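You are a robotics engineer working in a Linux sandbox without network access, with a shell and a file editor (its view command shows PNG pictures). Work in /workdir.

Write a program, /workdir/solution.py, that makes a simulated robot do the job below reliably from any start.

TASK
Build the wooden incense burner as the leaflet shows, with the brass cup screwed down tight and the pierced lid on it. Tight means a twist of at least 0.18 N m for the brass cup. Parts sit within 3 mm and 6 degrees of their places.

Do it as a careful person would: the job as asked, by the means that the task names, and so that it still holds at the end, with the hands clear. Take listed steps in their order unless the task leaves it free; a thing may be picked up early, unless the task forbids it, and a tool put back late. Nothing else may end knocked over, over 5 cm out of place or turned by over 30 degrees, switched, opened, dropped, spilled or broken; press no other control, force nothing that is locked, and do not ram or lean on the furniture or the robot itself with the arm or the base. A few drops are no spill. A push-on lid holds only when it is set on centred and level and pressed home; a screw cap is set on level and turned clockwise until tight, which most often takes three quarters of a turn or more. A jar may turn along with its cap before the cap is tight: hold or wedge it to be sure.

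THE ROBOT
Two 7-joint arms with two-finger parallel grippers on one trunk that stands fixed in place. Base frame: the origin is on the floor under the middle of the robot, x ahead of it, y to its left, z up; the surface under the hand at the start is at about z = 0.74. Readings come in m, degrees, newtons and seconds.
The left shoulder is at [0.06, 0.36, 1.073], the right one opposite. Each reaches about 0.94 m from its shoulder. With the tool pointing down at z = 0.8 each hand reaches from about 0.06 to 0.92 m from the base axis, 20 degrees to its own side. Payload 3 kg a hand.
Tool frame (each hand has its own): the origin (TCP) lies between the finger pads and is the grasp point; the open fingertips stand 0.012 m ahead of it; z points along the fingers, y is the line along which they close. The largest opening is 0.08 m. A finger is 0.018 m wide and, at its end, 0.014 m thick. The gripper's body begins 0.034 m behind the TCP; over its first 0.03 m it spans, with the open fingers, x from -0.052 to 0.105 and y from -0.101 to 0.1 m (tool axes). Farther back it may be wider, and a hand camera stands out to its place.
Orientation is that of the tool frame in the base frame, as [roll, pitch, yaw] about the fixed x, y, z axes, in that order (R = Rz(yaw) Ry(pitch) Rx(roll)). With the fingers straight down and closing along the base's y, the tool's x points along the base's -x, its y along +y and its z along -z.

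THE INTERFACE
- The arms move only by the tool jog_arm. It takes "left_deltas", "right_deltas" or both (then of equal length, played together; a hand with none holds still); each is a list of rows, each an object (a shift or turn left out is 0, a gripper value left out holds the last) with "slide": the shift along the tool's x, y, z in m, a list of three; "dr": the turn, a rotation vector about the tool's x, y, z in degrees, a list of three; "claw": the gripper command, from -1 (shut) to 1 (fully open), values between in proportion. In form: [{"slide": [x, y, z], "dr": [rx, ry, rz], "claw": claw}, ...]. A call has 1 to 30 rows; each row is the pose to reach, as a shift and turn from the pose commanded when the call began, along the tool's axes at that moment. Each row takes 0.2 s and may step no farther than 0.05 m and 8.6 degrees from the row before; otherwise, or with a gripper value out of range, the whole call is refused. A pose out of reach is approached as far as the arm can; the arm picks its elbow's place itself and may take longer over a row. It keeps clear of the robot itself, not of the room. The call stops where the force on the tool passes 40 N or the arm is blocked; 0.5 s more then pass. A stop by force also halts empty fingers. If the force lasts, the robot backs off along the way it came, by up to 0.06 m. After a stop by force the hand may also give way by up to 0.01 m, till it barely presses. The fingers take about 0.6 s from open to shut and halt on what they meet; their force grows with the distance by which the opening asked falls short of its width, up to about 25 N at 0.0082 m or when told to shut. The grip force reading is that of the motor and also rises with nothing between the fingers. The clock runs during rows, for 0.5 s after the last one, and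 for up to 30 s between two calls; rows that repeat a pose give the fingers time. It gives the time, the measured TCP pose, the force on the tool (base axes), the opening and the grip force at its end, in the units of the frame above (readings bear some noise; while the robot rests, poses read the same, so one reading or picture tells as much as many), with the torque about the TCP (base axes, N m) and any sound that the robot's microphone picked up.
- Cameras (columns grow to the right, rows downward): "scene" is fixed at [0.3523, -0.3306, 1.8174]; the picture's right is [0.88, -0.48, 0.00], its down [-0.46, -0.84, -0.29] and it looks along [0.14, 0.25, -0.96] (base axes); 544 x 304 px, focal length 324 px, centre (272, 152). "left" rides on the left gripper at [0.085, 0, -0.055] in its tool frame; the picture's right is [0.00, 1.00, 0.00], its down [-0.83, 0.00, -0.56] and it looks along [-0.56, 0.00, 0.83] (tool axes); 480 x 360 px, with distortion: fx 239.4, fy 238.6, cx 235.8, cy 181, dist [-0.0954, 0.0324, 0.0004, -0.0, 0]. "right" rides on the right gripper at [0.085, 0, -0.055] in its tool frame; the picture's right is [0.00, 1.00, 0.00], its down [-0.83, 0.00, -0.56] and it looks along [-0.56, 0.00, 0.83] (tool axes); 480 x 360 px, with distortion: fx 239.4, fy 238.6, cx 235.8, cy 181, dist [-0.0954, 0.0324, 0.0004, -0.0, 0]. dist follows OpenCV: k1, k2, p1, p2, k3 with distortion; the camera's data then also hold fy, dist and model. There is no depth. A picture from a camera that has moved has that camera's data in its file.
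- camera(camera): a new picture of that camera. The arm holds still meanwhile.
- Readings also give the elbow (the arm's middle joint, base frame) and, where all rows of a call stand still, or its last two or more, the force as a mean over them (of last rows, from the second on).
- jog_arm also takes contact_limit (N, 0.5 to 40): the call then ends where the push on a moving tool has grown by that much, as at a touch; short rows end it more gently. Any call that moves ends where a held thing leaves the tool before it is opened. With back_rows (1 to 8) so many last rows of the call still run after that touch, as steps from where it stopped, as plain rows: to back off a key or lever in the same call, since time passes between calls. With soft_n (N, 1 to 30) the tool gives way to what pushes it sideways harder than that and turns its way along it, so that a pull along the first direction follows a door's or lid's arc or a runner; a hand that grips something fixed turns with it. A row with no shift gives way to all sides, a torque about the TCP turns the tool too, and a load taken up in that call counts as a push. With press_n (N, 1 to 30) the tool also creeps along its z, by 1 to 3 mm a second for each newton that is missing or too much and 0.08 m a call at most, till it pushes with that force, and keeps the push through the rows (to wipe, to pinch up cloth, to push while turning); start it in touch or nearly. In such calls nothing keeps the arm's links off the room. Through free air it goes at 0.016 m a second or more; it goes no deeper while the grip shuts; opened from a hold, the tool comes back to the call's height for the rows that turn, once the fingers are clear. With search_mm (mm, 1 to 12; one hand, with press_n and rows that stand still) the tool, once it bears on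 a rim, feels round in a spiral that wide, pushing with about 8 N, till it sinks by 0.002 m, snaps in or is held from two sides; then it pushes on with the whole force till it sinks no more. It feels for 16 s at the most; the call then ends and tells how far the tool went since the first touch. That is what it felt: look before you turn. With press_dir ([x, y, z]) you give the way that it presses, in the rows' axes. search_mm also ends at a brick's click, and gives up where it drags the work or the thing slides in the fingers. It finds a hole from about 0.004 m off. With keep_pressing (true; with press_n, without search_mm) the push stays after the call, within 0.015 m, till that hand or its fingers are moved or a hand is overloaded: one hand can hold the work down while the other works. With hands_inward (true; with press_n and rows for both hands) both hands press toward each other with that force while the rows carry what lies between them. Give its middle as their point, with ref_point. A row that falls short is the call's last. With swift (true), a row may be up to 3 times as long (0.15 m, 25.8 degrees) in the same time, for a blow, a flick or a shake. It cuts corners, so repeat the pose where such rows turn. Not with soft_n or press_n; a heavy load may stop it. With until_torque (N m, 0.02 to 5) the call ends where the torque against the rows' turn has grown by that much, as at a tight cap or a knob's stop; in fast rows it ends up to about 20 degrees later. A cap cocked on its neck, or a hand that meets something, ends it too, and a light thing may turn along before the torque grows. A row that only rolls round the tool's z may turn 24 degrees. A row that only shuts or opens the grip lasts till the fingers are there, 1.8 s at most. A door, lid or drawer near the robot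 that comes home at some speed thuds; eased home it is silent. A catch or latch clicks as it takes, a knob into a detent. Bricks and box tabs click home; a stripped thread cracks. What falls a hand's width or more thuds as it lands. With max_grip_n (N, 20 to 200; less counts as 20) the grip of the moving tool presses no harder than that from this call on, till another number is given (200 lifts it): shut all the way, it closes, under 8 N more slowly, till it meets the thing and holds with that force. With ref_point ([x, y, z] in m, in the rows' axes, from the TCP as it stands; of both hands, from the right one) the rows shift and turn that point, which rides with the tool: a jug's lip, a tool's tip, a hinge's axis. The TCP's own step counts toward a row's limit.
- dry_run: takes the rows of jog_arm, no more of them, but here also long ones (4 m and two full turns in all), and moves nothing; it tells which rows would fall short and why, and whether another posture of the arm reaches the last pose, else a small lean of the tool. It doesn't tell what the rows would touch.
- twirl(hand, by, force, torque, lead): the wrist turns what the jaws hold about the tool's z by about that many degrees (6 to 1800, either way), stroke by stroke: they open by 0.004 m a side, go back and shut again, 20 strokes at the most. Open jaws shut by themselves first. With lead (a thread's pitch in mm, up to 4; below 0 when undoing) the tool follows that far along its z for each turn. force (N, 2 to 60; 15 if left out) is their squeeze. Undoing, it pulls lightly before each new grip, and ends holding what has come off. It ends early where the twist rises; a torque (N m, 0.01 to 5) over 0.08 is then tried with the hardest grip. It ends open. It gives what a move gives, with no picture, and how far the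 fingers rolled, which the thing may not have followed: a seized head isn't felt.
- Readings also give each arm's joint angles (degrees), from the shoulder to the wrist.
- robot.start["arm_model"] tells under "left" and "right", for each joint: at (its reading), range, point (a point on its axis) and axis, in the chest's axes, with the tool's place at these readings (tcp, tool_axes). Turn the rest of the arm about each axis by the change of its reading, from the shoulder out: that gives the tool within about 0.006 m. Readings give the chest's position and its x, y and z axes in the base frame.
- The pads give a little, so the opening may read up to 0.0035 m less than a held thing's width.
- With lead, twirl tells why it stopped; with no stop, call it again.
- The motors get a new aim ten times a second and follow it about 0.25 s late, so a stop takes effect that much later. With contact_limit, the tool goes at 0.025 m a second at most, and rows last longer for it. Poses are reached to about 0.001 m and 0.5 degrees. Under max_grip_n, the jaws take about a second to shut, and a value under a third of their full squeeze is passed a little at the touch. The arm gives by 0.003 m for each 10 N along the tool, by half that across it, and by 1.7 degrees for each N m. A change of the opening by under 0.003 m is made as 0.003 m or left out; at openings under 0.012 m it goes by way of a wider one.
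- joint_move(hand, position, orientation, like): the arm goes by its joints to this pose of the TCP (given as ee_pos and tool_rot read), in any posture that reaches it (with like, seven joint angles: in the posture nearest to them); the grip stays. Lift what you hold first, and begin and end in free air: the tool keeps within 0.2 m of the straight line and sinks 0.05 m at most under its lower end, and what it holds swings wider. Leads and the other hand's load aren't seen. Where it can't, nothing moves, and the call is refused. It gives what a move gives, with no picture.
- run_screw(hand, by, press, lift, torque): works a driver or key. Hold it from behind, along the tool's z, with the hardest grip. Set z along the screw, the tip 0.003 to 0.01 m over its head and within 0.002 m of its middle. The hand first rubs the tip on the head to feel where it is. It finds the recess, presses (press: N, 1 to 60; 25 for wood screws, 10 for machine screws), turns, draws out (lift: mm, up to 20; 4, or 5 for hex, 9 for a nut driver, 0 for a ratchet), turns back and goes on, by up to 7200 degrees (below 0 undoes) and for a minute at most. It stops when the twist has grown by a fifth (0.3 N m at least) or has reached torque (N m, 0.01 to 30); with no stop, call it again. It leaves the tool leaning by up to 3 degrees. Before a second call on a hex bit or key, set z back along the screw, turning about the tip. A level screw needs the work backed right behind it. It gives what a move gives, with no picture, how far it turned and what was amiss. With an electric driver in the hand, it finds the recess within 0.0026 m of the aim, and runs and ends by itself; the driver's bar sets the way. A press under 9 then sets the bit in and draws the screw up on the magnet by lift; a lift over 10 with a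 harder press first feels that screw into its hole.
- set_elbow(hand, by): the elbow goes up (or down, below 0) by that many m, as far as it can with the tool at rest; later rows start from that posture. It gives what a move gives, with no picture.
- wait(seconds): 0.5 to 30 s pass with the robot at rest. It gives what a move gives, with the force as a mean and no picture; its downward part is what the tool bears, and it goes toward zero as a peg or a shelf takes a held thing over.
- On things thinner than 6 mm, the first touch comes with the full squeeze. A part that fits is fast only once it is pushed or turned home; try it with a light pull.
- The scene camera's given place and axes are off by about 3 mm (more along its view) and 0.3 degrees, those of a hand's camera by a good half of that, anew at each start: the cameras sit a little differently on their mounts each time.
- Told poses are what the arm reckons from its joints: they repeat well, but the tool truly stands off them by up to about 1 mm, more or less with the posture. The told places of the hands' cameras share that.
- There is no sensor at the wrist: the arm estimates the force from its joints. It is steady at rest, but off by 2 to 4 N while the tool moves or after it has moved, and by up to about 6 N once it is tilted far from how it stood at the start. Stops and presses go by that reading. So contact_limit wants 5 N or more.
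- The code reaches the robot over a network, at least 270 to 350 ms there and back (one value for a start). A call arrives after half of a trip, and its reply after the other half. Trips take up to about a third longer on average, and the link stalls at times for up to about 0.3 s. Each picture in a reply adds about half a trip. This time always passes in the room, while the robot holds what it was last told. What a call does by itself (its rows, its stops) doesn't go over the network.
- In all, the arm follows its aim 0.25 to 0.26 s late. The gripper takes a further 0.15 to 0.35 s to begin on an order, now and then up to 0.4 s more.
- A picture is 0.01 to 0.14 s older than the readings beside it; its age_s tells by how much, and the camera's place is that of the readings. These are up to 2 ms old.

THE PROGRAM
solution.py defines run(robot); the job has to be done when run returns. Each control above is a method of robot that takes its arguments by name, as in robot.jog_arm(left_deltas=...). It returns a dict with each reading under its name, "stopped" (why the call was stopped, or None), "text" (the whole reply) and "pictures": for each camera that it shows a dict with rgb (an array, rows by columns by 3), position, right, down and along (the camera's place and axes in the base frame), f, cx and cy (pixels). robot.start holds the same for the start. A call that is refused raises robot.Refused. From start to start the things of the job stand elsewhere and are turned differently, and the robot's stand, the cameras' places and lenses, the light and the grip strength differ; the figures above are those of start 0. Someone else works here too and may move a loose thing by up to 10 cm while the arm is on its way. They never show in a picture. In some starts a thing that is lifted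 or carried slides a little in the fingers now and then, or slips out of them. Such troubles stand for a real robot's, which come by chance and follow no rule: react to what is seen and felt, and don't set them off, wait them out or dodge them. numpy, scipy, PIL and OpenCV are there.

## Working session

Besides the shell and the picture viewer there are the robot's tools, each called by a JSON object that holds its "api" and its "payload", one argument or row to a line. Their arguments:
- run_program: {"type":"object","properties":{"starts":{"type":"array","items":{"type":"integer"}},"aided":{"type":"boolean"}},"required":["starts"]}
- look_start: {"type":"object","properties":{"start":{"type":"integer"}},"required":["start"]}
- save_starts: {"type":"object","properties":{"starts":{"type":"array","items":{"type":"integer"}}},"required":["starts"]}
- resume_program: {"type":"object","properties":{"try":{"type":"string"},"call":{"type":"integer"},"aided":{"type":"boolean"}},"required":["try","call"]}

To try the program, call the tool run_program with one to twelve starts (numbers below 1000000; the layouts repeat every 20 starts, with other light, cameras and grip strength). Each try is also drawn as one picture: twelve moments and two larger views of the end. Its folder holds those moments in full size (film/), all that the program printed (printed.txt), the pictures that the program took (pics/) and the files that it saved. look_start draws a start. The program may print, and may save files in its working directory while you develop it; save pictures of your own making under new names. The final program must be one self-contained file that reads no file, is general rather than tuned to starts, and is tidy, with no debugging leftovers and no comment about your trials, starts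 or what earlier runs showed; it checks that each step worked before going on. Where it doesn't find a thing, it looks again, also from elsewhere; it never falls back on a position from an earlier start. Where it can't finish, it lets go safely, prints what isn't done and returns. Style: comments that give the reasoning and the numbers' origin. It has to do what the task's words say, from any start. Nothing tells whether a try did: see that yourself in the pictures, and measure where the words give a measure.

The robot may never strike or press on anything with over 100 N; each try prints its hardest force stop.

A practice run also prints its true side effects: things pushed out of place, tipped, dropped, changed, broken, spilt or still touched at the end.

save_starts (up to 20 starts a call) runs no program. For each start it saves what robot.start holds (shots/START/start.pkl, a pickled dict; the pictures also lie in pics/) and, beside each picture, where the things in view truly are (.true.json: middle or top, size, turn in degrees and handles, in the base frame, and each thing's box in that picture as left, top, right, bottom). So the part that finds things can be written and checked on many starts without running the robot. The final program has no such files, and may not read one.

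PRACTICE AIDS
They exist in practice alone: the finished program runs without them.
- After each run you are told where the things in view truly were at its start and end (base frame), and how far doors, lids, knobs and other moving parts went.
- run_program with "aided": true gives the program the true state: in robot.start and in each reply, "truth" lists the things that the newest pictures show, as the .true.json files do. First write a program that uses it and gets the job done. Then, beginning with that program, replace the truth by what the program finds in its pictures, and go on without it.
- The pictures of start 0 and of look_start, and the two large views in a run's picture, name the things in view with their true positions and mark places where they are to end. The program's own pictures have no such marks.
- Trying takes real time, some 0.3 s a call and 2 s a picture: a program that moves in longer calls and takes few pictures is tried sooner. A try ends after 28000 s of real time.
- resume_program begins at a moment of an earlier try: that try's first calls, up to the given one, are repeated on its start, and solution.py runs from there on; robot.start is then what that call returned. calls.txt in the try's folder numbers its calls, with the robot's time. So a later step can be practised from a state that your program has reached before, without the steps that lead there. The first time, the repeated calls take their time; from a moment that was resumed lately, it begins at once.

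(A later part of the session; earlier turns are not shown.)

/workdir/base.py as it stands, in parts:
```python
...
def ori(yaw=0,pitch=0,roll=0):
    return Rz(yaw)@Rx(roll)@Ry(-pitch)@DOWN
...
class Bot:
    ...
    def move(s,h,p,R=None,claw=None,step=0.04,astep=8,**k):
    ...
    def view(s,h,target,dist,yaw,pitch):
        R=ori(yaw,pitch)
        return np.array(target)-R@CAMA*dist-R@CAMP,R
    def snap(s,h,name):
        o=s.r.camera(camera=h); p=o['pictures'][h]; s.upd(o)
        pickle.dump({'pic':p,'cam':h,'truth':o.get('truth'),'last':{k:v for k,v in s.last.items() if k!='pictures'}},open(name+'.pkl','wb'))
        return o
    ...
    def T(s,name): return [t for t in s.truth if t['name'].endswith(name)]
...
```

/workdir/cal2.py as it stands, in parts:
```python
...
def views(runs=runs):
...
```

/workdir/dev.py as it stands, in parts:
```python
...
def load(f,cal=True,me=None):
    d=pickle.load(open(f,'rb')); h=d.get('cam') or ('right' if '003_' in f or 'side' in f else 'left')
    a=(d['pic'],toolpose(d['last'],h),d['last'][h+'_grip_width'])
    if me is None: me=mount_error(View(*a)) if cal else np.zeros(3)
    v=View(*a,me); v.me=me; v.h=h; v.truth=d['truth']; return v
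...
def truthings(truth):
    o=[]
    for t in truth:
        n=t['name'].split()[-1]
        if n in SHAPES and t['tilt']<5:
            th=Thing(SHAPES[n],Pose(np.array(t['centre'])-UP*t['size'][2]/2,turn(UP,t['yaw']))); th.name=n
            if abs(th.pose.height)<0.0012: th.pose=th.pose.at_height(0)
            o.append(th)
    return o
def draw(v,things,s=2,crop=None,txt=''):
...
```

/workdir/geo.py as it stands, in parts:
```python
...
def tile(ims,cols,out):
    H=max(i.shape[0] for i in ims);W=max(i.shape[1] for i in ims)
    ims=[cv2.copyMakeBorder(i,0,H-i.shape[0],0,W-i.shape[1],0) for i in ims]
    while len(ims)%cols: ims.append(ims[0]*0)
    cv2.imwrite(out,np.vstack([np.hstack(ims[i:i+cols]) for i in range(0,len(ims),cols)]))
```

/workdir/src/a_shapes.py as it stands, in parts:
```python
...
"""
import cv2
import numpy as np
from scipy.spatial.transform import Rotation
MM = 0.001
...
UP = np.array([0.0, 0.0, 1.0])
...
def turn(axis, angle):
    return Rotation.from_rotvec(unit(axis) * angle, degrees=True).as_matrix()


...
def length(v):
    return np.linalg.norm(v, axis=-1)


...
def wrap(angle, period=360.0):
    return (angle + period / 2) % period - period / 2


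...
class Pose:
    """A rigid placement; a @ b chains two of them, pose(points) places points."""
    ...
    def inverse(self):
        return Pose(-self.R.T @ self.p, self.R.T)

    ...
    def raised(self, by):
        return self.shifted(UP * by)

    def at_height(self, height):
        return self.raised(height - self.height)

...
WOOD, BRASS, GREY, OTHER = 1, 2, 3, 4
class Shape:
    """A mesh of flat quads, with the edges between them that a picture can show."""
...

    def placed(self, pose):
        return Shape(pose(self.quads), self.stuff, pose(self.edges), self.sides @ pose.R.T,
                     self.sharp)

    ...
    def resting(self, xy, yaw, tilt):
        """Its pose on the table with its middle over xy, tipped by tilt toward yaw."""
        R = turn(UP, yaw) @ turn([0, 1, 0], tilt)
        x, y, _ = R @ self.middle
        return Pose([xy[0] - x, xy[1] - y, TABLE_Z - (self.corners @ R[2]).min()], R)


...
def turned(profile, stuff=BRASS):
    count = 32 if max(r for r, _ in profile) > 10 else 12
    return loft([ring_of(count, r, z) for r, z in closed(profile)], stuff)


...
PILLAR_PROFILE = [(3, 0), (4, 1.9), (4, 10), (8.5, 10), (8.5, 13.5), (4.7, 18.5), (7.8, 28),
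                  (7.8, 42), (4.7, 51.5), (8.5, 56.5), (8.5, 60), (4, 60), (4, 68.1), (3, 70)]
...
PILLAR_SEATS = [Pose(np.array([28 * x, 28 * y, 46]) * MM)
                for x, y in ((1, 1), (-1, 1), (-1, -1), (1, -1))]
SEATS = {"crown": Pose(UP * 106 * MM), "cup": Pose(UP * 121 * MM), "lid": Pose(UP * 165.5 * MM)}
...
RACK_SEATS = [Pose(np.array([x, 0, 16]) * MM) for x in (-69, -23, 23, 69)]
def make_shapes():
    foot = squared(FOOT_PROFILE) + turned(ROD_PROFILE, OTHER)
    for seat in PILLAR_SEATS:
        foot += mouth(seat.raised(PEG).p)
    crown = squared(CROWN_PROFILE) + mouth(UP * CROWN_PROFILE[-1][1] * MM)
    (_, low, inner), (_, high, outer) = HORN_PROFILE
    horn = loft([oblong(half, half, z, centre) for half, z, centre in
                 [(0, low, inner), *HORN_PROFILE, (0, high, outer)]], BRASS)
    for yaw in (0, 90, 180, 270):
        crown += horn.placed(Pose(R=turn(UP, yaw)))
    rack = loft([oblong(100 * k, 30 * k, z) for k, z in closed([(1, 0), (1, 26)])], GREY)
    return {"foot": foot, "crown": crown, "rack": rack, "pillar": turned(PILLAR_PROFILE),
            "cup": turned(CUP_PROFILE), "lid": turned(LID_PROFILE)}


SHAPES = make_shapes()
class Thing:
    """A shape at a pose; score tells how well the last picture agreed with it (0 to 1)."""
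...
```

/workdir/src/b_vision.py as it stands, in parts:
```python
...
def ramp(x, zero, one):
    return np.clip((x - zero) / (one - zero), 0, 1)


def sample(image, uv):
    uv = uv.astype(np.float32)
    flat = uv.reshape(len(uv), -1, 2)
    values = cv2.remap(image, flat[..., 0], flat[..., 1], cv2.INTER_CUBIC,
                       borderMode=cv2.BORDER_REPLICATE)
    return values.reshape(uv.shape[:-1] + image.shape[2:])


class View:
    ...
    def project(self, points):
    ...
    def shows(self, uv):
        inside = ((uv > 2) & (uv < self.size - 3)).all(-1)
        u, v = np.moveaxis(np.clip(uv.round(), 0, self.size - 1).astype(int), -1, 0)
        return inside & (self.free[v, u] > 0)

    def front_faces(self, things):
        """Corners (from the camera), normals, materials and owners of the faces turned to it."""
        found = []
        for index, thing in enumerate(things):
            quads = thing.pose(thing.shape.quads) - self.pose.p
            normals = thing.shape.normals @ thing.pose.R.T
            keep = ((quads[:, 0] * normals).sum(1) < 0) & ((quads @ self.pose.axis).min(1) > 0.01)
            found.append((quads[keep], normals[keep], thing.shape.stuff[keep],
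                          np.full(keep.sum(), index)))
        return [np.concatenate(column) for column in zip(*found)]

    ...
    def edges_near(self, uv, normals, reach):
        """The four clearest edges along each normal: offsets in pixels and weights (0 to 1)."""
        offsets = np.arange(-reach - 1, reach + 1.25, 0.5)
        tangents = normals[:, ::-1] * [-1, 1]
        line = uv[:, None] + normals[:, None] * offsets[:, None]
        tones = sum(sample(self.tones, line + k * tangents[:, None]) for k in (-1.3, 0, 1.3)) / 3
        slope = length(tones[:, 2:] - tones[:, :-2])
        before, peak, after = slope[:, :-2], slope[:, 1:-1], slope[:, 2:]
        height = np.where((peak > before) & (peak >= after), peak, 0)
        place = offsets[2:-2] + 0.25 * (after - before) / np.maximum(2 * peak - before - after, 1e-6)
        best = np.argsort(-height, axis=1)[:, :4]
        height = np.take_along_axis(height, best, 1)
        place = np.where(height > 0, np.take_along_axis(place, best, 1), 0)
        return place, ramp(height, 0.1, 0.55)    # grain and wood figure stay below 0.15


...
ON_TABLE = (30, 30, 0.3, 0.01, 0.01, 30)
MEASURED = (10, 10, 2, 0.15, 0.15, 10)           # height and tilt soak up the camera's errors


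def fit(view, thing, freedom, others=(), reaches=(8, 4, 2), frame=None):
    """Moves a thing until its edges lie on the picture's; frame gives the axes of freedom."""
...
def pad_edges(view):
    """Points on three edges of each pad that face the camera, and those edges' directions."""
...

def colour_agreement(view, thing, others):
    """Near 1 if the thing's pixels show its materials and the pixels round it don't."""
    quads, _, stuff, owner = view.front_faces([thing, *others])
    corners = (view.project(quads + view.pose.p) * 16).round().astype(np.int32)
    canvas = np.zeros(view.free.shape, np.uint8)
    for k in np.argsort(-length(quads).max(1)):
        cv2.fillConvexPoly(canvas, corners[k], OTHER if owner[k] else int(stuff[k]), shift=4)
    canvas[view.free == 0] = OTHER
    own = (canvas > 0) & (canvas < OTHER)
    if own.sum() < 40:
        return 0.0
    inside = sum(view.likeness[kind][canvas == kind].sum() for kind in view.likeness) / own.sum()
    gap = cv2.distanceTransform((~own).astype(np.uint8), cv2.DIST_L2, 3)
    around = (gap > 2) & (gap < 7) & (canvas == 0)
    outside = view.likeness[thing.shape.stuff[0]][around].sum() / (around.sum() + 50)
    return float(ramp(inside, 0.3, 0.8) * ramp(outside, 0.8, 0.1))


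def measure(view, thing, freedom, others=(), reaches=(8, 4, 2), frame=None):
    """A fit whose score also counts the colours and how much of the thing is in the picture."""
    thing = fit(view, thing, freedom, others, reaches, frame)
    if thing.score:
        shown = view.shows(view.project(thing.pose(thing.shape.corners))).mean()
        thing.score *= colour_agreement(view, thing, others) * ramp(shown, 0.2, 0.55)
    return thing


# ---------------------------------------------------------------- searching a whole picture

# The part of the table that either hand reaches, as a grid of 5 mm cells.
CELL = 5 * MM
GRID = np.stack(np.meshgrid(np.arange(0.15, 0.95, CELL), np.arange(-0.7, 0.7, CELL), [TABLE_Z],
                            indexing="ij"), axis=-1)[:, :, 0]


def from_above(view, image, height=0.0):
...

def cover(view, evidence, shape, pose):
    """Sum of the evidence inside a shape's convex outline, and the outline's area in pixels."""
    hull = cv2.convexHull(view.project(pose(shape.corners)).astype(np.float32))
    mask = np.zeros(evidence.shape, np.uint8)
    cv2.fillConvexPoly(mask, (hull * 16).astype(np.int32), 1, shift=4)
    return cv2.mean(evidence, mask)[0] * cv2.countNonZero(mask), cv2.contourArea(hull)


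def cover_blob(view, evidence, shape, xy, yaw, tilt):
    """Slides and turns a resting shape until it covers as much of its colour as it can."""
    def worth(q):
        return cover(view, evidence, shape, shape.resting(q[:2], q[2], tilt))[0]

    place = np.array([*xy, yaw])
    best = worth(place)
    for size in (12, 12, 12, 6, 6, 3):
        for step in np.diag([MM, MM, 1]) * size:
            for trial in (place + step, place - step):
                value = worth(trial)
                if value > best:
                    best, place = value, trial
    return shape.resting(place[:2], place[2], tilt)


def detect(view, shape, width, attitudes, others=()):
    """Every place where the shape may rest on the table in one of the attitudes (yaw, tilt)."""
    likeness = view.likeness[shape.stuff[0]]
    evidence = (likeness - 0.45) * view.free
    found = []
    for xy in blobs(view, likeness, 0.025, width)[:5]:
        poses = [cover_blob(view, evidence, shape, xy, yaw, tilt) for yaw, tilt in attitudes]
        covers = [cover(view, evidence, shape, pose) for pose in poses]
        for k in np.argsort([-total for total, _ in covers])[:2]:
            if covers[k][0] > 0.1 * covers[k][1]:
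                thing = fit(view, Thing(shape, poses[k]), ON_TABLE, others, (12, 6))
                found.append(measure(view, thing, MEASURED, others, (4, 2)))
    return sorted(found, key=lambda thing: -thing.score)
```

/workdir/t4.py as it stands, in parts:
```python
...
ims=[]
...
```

View /workdir/v/a.png

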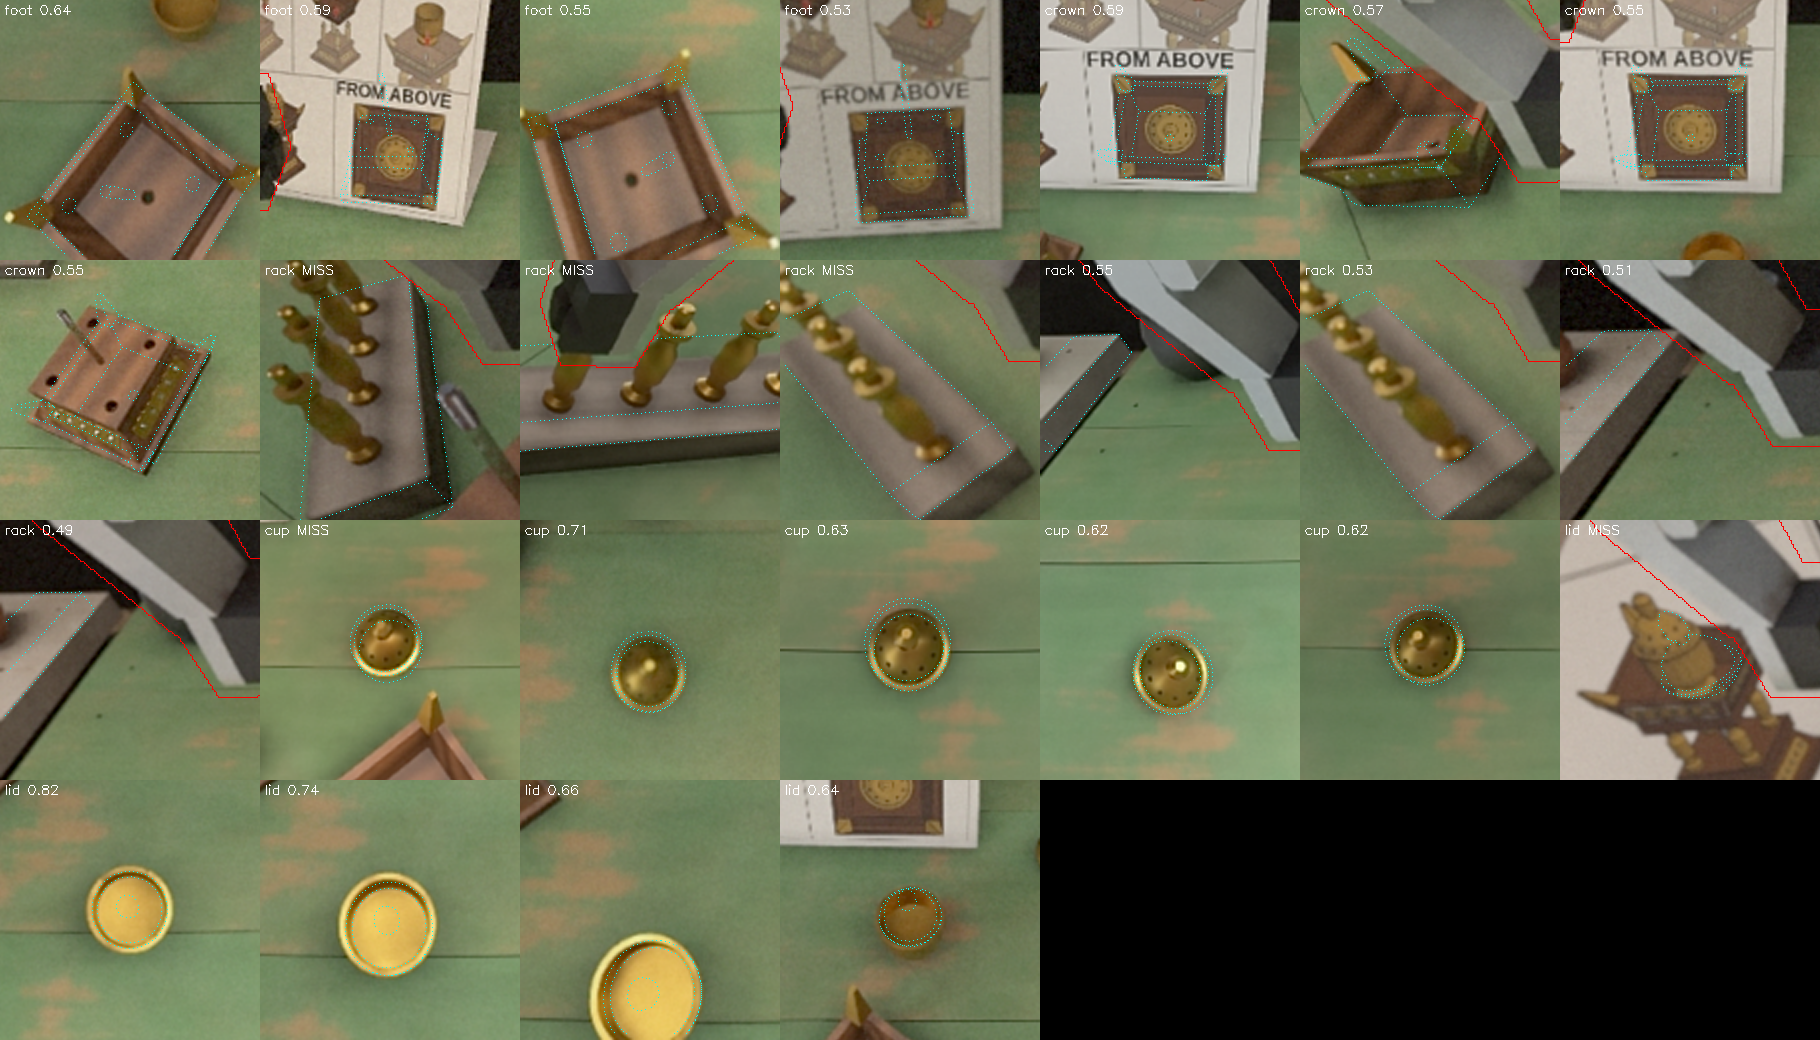

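```bash
cd /workdir && export OMP_NUM_THREADS=1 OPENBLAS_NUM_THREADS=1 && python - <<'E'
s=open('src/b_vision.py').read()
s=s.replace('''        tones = sum(sample(self.tones, line + k * tangents[:, None]) for k in (-1.3, 0, 1.3)) / 3
        slope = length(tones[:, 2:] - tones[:, :-2])
        before, peak, after = slope[:, :-2], slope[:, 1:-1], slope[:, 2:]
        height = np.where((peak > before) & (peak >= after), peak, 0)
''','''        strips = [sample(self.tones, line + k * tangents[:, None]) for k in (-1.3, 0, 1.3)]
        tones = sum(strips) / 3
        slope = length(tones[:, 2:] - tones[:, :-2])
        skew = length(strips[2] - strips[0])[:, 2:-2] / 2.6      # edges that run another way
        before, peak, after = slope[:, :-2], slope[:, 1:-1], slope[:, 2:]
        height = np.where((peak > before) & (peak >= after), peak - 1.5 * skew, 0)
''')
s=s.replace('''def colour_agreement(view, thing, others):
    """Near 1 if the thing's pixels show its materials and the pixels round it don't."""''','''def fringe(mask):
    gap = cv2.distanceTransform((mask == 0).astype(np.uint8), cv2.DIST_L2, 3)
    return (gap > 1.5) & (gap < 6)


def colour_agreement(view, thing, others):
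    """Near 1 if the thing's pixels show its materials and the pixels round it don't."""''')
s=s.replace('''    gap = cv2.distanceTransform((~own).astype(np.uint8), cv2.DIST_L2, 3)
    around = (gap > 2) & (gap < 7) & (canvas == 0)
''','''    around = fringe(own) & (canvas == 0)
''')
a=s.index('def cover(');b=s.index('def cover_blob')
s=s[:a]+'''def convex_mask(view, shape, pose):
    hull = cv2.convexHull(view.project(pose(shape.corners)).astype(np.float32))
    return cv2.fillConvexPoly(np.zeros_like(view.free), (hull * 16).astype(np.int32), 1, shift=4)


'''+s[b:]
s=s.replace('''        return cover(view, evidence, shape, shape.resting(q[:2], q[2], tilt))[0]
''','''        mask = convex_mask(view, shape, shape.resting(q[:2], q[2], tilt))
        return cv2.mean(evidence, mask)[0] * cv2.countNonZero(mask)
''')
s=s.replace("    return shape.resting(place[:2], place[2], tilt)\n","    return best, shape.resting(place[:2], place[2], tilt)\n")
a=s.index('        poses = [cover_blob');
s=s[:a]+'''        covers = [cover_blob(view, evidence, shape, xy, yaw, tilt) for yaw, tilt in attitudes]
        for worth, pose in sorted(covers, key=lambda cover: -cover[0])[:2]:
            # Green paint round it tells a real part from those printed on the leaflet.
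            around = fringe(convex_mask(view, shape, pose)) & (view.free > 0)
            if worth > 0 and view.paint[around].sum() > 0.25 * around.sum():
                thing = fit(view, Thing(shape, pose), ON_TABLE, others, (12, 6))
                found.append(measure(view, thing, MEASURED, others, (4, 2)))
    return sorted(found, key=lambda thing: -thing.score)


'''
s=s.replace('''    if thing.score:
        shown = view.shows(view.project(thing.pose(thing.shape.corners))).mean()
        thing.score *= colour_agreement(view, thing, others) * ramp(shown, 0.2, 0.55)
    return thing
''','''    if thing.score:
        thing.score *= colour_agreement(view, thing, others) * ramp(view.share_of(thing), 0.1, 0.4)
    return thing


def measure_held(view, shape, grip, others):
    """A part between the fingers, which was last seen at grip (its pose in the tool's frame)."""
    last = view.tool @ grip
    kept = measure(view, Thing(shape, last), HELD_FAST, others, (4, 2), view.tool)
    slid = max((measure(view, Thing(shape, last.raised(-drop * MM)), HELD_LOOSE, others,
                        (14, 8, 4, 2), view.tool) for drop in (0, 8, 16, -8)),
               key=lambda thing: thing.score)
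    return slid if slid.score > kept.score + 0.04 else kept
''')
s=s.replace('''    def front_faces(self''','''    def share_of(self, thing):
        return self.shows(self.project(thing.pose(thing.shape.dots))).mean()

    def front_faces(self''')
s=s.replace('''height and tilt soak up the camera's errors
''','''height and tilt soak up the camera's errors
HELD_FAST = (1, 0.7, 0.7, 0.5, 0.7, 0.5)
HELD_LOOSE = (8, 1, 12, 2, 12, 2)                # it can only slide and swing along the pads
''')
open('src/b_vision.py','w').write(s)

s=open('src/a_shapes.py').read()
s=s.replace('''axis=0)

    def placed''','''axis=0)

    @cached_property
    def dots(self):
        """Points about 6 mm apart all along the edges."""
        start, end = self.edges.transpose(1, 0, 2)
        points = np.linspace(start, end, 35).reshape(-1, 3)
        return points[np.unique((points / (6 * MM)).round(), axis=0, return_index=True)[1]]

    def placed''')
s=s.replace('import cv2\n','from functools import cached_property\n\nimport cv2\n')
s=s.replace('''    return {"foot": foot, "crown": crown, "rack": rack,''','''    # The rack's pillars come and go, so its model only knows that they may hide something.
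    ghost = turned(PILLAR_PROFILE, OTHER)
    ghost = Shape(ghost.quads, ghost.stuff, ghost.edges[:0], ghost.sides[:0], ghost.sharp[:0])
    full_rack = sum((ghost.placed(seat) for seat in RACK_SEATS), rack)
    return {"foot": foot, "crown": crown, "bare rack": rack, "rack": full_rack,
           ''')
open('src/a_shapes.py','w').write(s)
E
sed -i "s/th=Thing(SHAPES\[n\]/th=Thing(SHAPES['bare rack' if n=='rack' else n]/" dev.py
python t4.py
cat > t5.py <<'E'
from dev import *
from cal2 import views
V=views(sorted(glob.glob('runs/012_start*'))); rng=np.random.default_rng(0); R={}; ims=[]
for v in V:
    b=os.path.basename(v.f)[:-4]
    if not b.endswith(('down','hover')): continue
    n={'p':'pillar','c':'crown','u':'cup','l':'lid'}[b[0]]
    F=[t for t in v.T if t.name=='foot']
    if not F:
        c=[t for t in v.T if t.name=='crown'][0]; F=[Thing(SHAPES['foot'],c.pose.at_height(0))]
    F=F[0]; H=min([t for t in v.T if t.name==n],key=lambda t:length(t.middle-v.tool.p))
    sh=SHAPES['foot']
    for s in PILLAR_SEATS:
        if n!='pillar' or any(t is not H and t.name=='pillar' and length((F.pose@s).p-t.pose.p)<.005 for t in v.T): sh=sh+SHAPES['pillar'].placed(s)
    for m in {'cup':['crown'],'lid':['crown','cup']}.get(n,[]): sh=sh+SHAPES[m].placed(SEATS[m])
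    seat=SEATS.get(n) or min(PILLAR_SEATS,key=lambda s:length((F.pose@s).p-H.pose.p))
    B=Thing(sh,Pose(F.pose.p+rng.normal(size=3)*[.0015,.0015,0],turn(UP,rng.normal())@F.pose.R))
    g=v.tool.inverse()@H.pose; t0=time.time()
    B=measure(v,B,MEASURED,[H]); h=measure_held(v,H.shape,g,[B]); dt=time.time()-t0
    h2=measure_held(v,H.shape,v.tool.inverse()@Pose(H.pose.p+UP*.011+v.tool.R[:,0]*.003,turn(v.tool.R[:,1],6)@H.pose.R),[B])
    def err(h):
        e=h.pose.p-(B.pose@seat).p
        if 'hover' in b: e=e-(H.pose.p-(F.pose@seat).p)
        return np.r_[(turn(UP,v.tool.yaw).T@e)*1000,h.pose.tilt,wrap(h.pose.yaw-B.pose.yaw,90) if n=='crown' else 0,h.score]
    R.setdefault(n+b[2:].strip('_'),[]).append(np.r_[err(h),B.score,err(h2)])
    if 'start3' in v.f or 'start16' in v.f and 'hover' in b: ims.append(draw(v,[h2,B],1,None,b))
for k,r in sorted(R.items()): print(k,len(r),'\n  mean',np.mean(r,0),'\n  sd  ',np.std(r,0),'minscore',np.min(r,0)[[5,6,12]])
print(dt); tile(ims[:12],4,'v/a.png')
E
python t5.py
```

```text
foot hits 80 [0.62 0.74 0.82] err [ 0.21 -0.22 -1.17] [1.08 1.37 1.02] miss [] t 0.12
   false ['0.52 7right crown 0.004', '0.51 12right crown 0.008', '0.46 18right crown 0.005', '0.42 012_start3/sv2_r.pkl crown 0.029']
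crown hits 34 [0.49 0.72 0.82] err [-0.39 -0.8   0.03] [1.68 1.21 0.89] miss [] t 0.13
   false ['0.41 012_start0/cal_right-40.pkl foot 0.007', '0.4 012_start1/cal_left-60.pkl crown 0.008', '0.39 16right foot 0.02', '0.39 012_start16/s0.pkl foot 0.02']
rack hits 38 [0.26 0.52 0.83] err [ 0.35  0.16 -1.88] [2.18 1.8  0.93] miss ['012_start0/cal_right140.pkl', '012_start1/cal_right50.pkl'] t 0.1
   false ['0.6 012_start10/p0over.pkl pillar 0.025', '0.54 012_start1/cal_right50.pkl pillar 0.016', '0.54 012_start0/cal_right50.pkl pillar 0.016', '0.52 006_start17/sv_l.pkl pillar 0.534']
cup hits 52 [0.59 0.67 0.79] err [ 0.11 -0.63  0.04] [1.62 1.25 1.81] miss ['12right'] t 0.06
   false ['0.67 15right lid 0.003', '0.61 13right lid 0.005', '0.57 012_start0/sv2_r.pkl lid 0.006', '0.56 012_start0/s0.pkl lid 0.006']
lid hits 47 [0.55 0.7  0.8 ] err [-1.45  0.34  0.24] [2.13 1.14 0.72] miss ['012_start1/cal_right-40.pkl'] t 0.06
   false ['0.79 012_start10/sv2_r.pkl cup 0.002', '0.66 012_start10/sv_r.pkl cup 0.006', '0.59 10right cup 0.004', '0.57 012_start10/s0.pkl cup 0.004']
crowndown 6 
  mean [ 0.02  0.07  1.04  0.29 -0.02  0.78  0.67  0.02  0.08  1.04  0.29 -0.02  0.78] 
  sd   [0.3  0.27 0.24 0.14 0.34 0.07 0.06 0.3  0.27 0.24 0.14 0.35 0.07] minscore [0.67 0.6  0.67]
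crownhover 6 
  mean [-0.29 -0.04  0.57  0.29 -0.05  0.77  0.66 -0.34 -0.05  0.62  0.29 -0.07  0.77] 
  sd   [0.42 0.32 0.27 0.11 0.33 0.06 0.05 0.42 0.38 0.27 0.13 0.35 0.06] minscore [0.69 0.58 0.69]
cupdown 5 
  mean [-0.76  0.09  4.71  0.19  0.    0.42  0.74 -0.9   0.06  4.78  0.16  0.    0.42] 
  sd   [0.4  0.32 0.15 0.05 0.   0.08 0.1  0.37 0.3  0.18 0.08 0.   0.08] minscore [0.35 0.6  0.35]
cuphover 6 
  mean [-0.84  0.08  0.68  0.18  0.    0.55  0.75 -0.91  0.06  0.72  0.19  0.    0.56] 
  sd   [0.38 0.26 0.36 0.09 0.   0.09 0.09 0.38 0.27 0.37 0.07 0.   0.09] minscore [0.46 0.59 0.47]
lidhover 5 
  mean [-1.46  0.01  0.44  1.14  0.    0.68  0.77 -1.7   0.01  0.36  1.78  0.    0.68] 
  sd   [0.51 0.3  0.13 0.21 0.   0.03 0.07 0.5  0.27 0.29 0.59 0.   0.03] minscore [0.64 0.68 0.65]
pillardown 24 
  mean [0.78 0.17 0.8  0.88 0.   0.64 0.67 1.69 0.19 0.87 1.51 0.   0.64] 
  sd   [2.28 0.76 2.08 1.48 0.   0.1  0.11 2.65 0.78 2.51 1.9  0.   0.11] minscore [0.44 0.24 0.44]
pillarhover 24 
  mean [-0.22 -0.03  0.59  0.94  0.    0.64  0.7  -0.32 -0.05  0.65  1.28  0.    0.64] 
  sd   [0.67 0.56 0.47 0.35 0.   0.1  0.06 1.03 0.64 0.95 0.78 0.   0.11] minscore [0.33 0.55 0.32]
0.14854049682617188
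```

```bash
cd /workdir && export OMP_NUM_THREADS=1 OPENBLAS_NUM_THREADS=1 && python - <<'E'
s=open('t5.py').read()
s=s.replace("if 'start3' in v.f or 'start16' in v.f and 'hover' in b: ims.append(draw(v,[h2,B],1,None,b))","if (n=='pillar' and abs(err(h)[0])>1.5 and len(ims)<5) or (n in('cup','lid') and 'hover' in b and ('start3' in v.f or 'start8' in v.f)): ims.append(draw(v,[h,B],2,220,b)); print(v.f,err(h),B.score)")
s=s.replace("for k,r in sorted(R.items()): print","for k,r in []: print")
exec(s)
E
```

```text
runs/012_start0/p0down.pkl [11.    3.25 -4.05  0.13  0.    0.72] 0.24319782014758345
runs/012_start0/p3down.pkl [ 3.14 -0.07 -0.06  2.25  0.    0.59] 0.6704129911308948
runs/012_start16/p2hover.pkl [-1.83 -0.51  0.99  1.37  0.    0.62] 0.710095394105721
runs/012_start3/l_hover.pkl [-0.66 -0.07  0.44  1.14  0.    0.69] 0.8228853402307005
runs/012_start3/u_hover.pkl [-1.44  0.17  0.17  0.16  0.    0.68] 0.7733140390938613
runs/012_start8/l_hover.pkl [-1.55  0.38  0.37  1.42  0.    0.67] 0.6886899296853194
runs/012_start8/u_hover.pkl [-1.   -0.21  0.64  0.11  0.    0.49] 0.5939859832472075
0.14297795295715332
```

View /workdir/v/a.png

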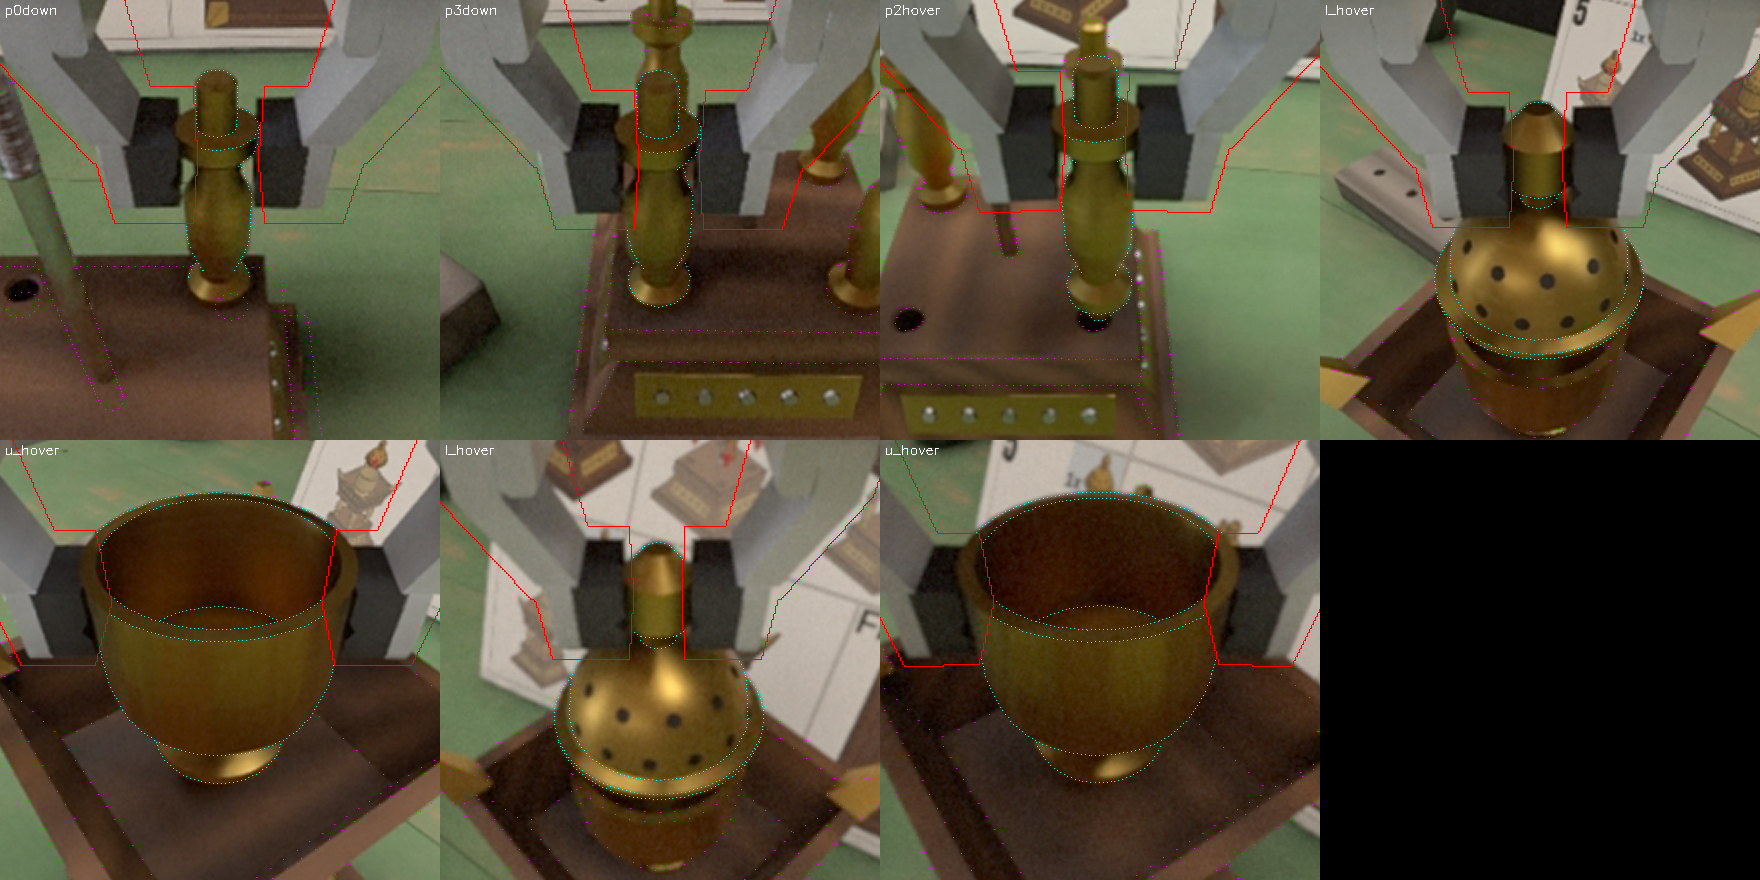

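```bash
cd /workdir && cat base.py > solution.py && cat >> solution.py <<'E'
def run(robot):
    b=Bot(robot)
    o=robot.dry_run(right_deltas=[{'slide':[-.1,0,0.1],'dr':[0,0,40]},{'slide':[-.6,0,0.1]},{'slide':[-.1,0,0.1],'dr':[0,0,170]}]); print({k:v for k,v in o.items() if k!='truth'})
    o=robot.dry_run(right_deltas=[{'slide':[-.1,0,0.1],'dr':[0,0,40]}]); print({k:v for k,v in o.items() if k!='truth'})
    o=robot.dry_run(right_deltas=[{'slide':[0,.45,0.0]}]); print({k:v for k,v in o.items() if k!='truth'})
    for h,n,z in (('right','lid',.765),('right','cup',.765),('left','pillar',.796)):
        c=np.r_[b.T(n)[0]['centre'][:2],z]
        for i,(y,pi,d) in enumerate(((0,20,.13),(0,35,.17),(0,42,.2))):
            p,R=b.view(h,c,d,y,pi); p[2]=max(p[2],0.83 if n!='pillar' else 0.85)
            if i==0: b.move(h,p+[0,0,.12],R)
            b.move(h,p,R); b.snap(h,f'side_{n}{i}')
        b.move(h,p+[0,0,.15],ori(0))
    print(' '*100)
E
```

```text
(no output)
```

{"api": "run_program", "payload": {
  "starts": [0],
  "aided": true
}}

```text
start 0: the program ran to its end; ended at 28 s after 27 calls; force stops 0; side effects: none; picture: runs/013_start0/film.png
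truly, at the start (base frame, m): burner foot middle [0.532, -0.096, 0.806], turned 93.0 degrees; brass pillar middle [0.559, 0.22, 0.791], turned -124.0 degrees; brass pillar middle [0.533, 0.182, 0.791], turned -124.0 degrees; brass pillar middle [0.508, 0.144, 0.791], turned -124.0 degrees; brass pillar middle [0.482, 0.106, 0.791], turned -124.0 degrees; burner crown middle [0.663, -0.283, 0.77], turned -142.0 degrees; pierced lid middle [0.436, -0.282, 0.766], turned -97.0 degrees; brass cup middle [0.577, -0.483, 0.766], turned 106.0 degrees; pillar rack middle [0.52, 0.163, 0.753], turned -124.0 degrees; leaflet middle [0.872, 0.051, 0.873], turned -85.0 degrees
truly, at the end (base frame, m): burner foot middle [0.532, -0.096, 0.806], turned 93.0 degrees; brass pillar middle [0.559, 0.22, 0.791], turned -124.0 degrees; brass pillar middle [0.533, 0.182, 0.791], turned -124.0 degrees; brass pillar middle [0.508, 0.144, 0.791], turned -124.0 degrees; brass pillar middle [0.482, 0.106, 0.791], turned -124.0 degrees; burner crown middle [0.663, -0.283, 0.77], turned -142.0 degrees; pierced lid middle [0.436, -0.282, 0.766], turned -97.0 degrees; brass cup middle [0.577, -0.483, 0.766], turned 106.0 degrees; pillar rack middle [0.52, 0.163, 0.753], turned -124.0 degrees; clay pot middle [0.94, -0.57, 0.786], turned -90.0 degrees
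{'stopped': None, 'text': 'right hand would fall short: row 2, 3 (row 2: the arm is stretched; short by 0.195 m and 16.0 degrees; another posture of the arm reaches the last pose)', 'right hand would fall short': 'row 2, 3 (row 2: the arm is stretched; short by 0.195 m and 16.0 degrees; another posture of the arm reaches the last pose)', 'pictures': {}}
{'stopped': None, 'text': 'every row is in reach', 'every row is in reach': '', 'pictures': {}}
{'stopped': None, 'text': 'right hand would fall short: row 1 (row 1: the arm would meet the other arm; short by 0.099 m and 0.0 degrees; no clear posture reaches the last pose from here)', 'right hand would fall short': 'row 1 (row 1: the arm would meet the other arm; short by 0.099 m and 0.0 degrees; no clear posture reaches the last pose from here)', 'pictures': {}}
```

```bash
cd /workdir && export OMP_NUM_THREADS=1 OPENBLAS_NUM_THREADS=1 && cat > t6.py <<'E'
from dev import *
ims=[]
for n in('lid','cup','pillar'):
    for i in (0,1,2):
        v=load(f'runs/013_start0/side_{n}{i}.pkl'); T=truthings(v.truth); t=min([t for t in T if t.name==n],key=lambda t:abs(v.project(t.middle)[0]-240))
        th=measure(v,t,(3,3,3,1,1,.01),[o for o in T if o is not t],(8,4,2,2)); print(n,i,(th.pose.p-t.pose.p)*1000,round(th.pose.tilt,1),round(th.score,2),v.me*1000)
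        if i<2: ims.append(draw(v,[th],[4,5][i],300,n))
tile(ims,3,'v/a.png')
E
python t6.py
```

```text
lid 0 [-1.01 -0.51  0.97] 0.9 0.76 [ 0.37 -0.83 -3.21]
lid 1 [-0.6  -0.37  1.42] 0.1 0.72 [-0.08 -0.66 -3.32]
lid 2 [-0.58 -0.61  1.33] 0.1 0.72 [-0.07 -0.87 -3.32]
cup 0 [-0.7  -1.04  1.31] 0.3 0.82 [ 0.27 -1.42 -3.04]
cup 1 [-1.09 -0.93  1.97] 0.4 0.85 [-0.02 -0.74 -3.49]
cup 2 [-1.16 -1.31  1.66] 0.4 0.88 [ 0.03 -1.1  -3.28]
pillar 0 [ 4.73  2.88 -1.73] 0.5 0.78 [-1.07  1.4  -0.65]
pillar 1 [5.09 3.16 0.36] 0.3 0.75 [-1.25  1.49 -2.09]
pillar 2 [4.52 2.18 0.3 ] 0.2 0.68 [-0.63  0.61 -1.83]
```

View /workdir/v/a.png

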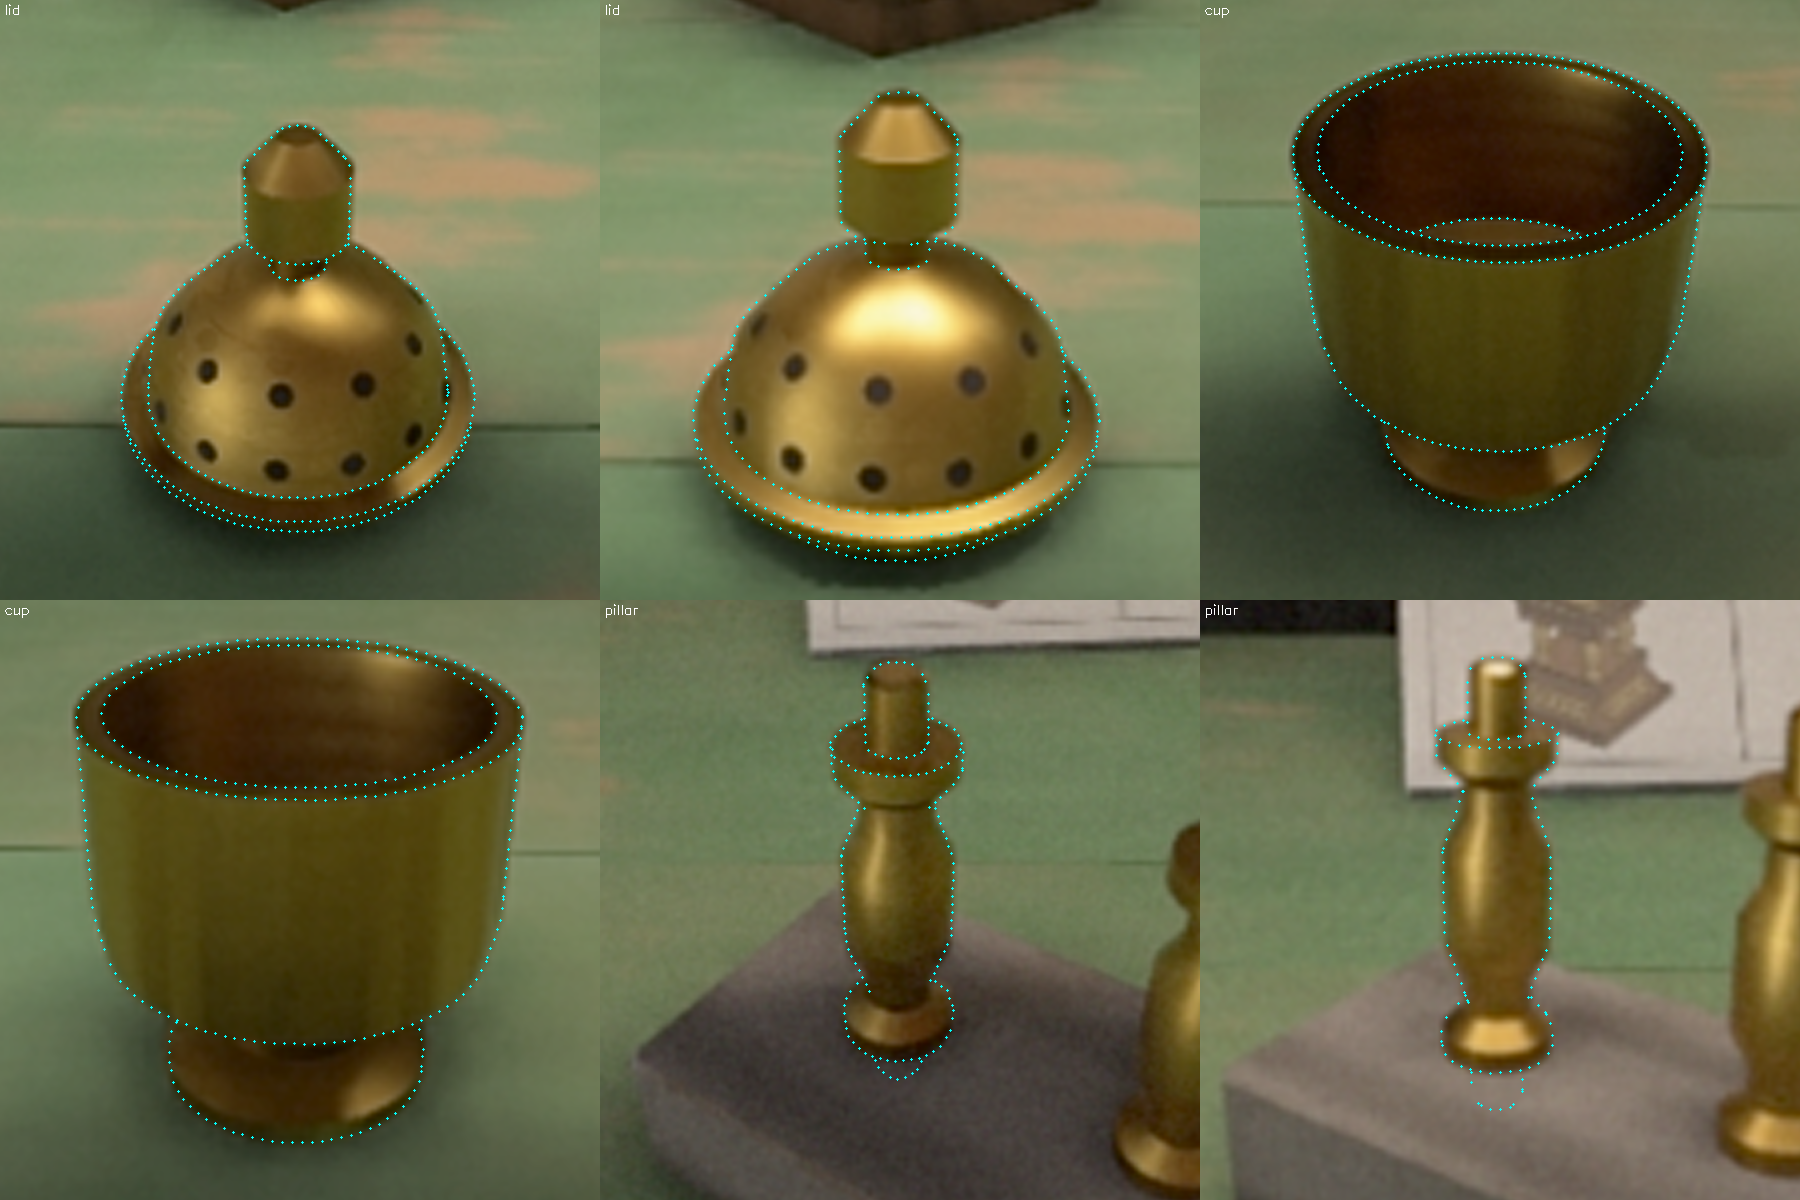

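```bash
cd /workdir && export OMP_NUM_THREADS=1 OPENBLAS_NUM_THREADS=1 && cat > t7.py <<'E'
from dev import *
ims=[]
for f in ('runs/013_start0/side_pillar0.pkl','runs/012_start0/sv2_l.pkl','runs/013_start0/side_cup0.pkl'):
    v=load(f); P,W=pad_edges(v); s=4
    im=cv2.resize((255*(v.rgb[:,:,::-1]/255)**0.6).astype(np.uint8),None,fx=s,fy=s,interpolation=cv2.INTER_CUBIC)
    for u in v.project(P): cv2.circle(im,tuple(int(x) for x in ((u+.5)*s-.5).round()),2,(255,255,0),-1)
    v0=load(f,cal=False)
    for u in v0.project(P): cv2.circle(im,tuple(int(x) for x in ((u+.5)*s-.5).round()),1,(0,0,255),-1)
    im=im[::-1,::-1]; ims.append(np.hstack([im[150:550,330:750],im[150:550,1200:1620]])); print(v.me*1000,v.opening)
tile(ims,2,'v/a.png')
E
python t7.py
```

```text
[-1.07  1.4  -0.65] 0.0801
[-1.    1.21 -0.28] 0.0801
[ 0.27 -1.42 -3.04] 0.0801
```

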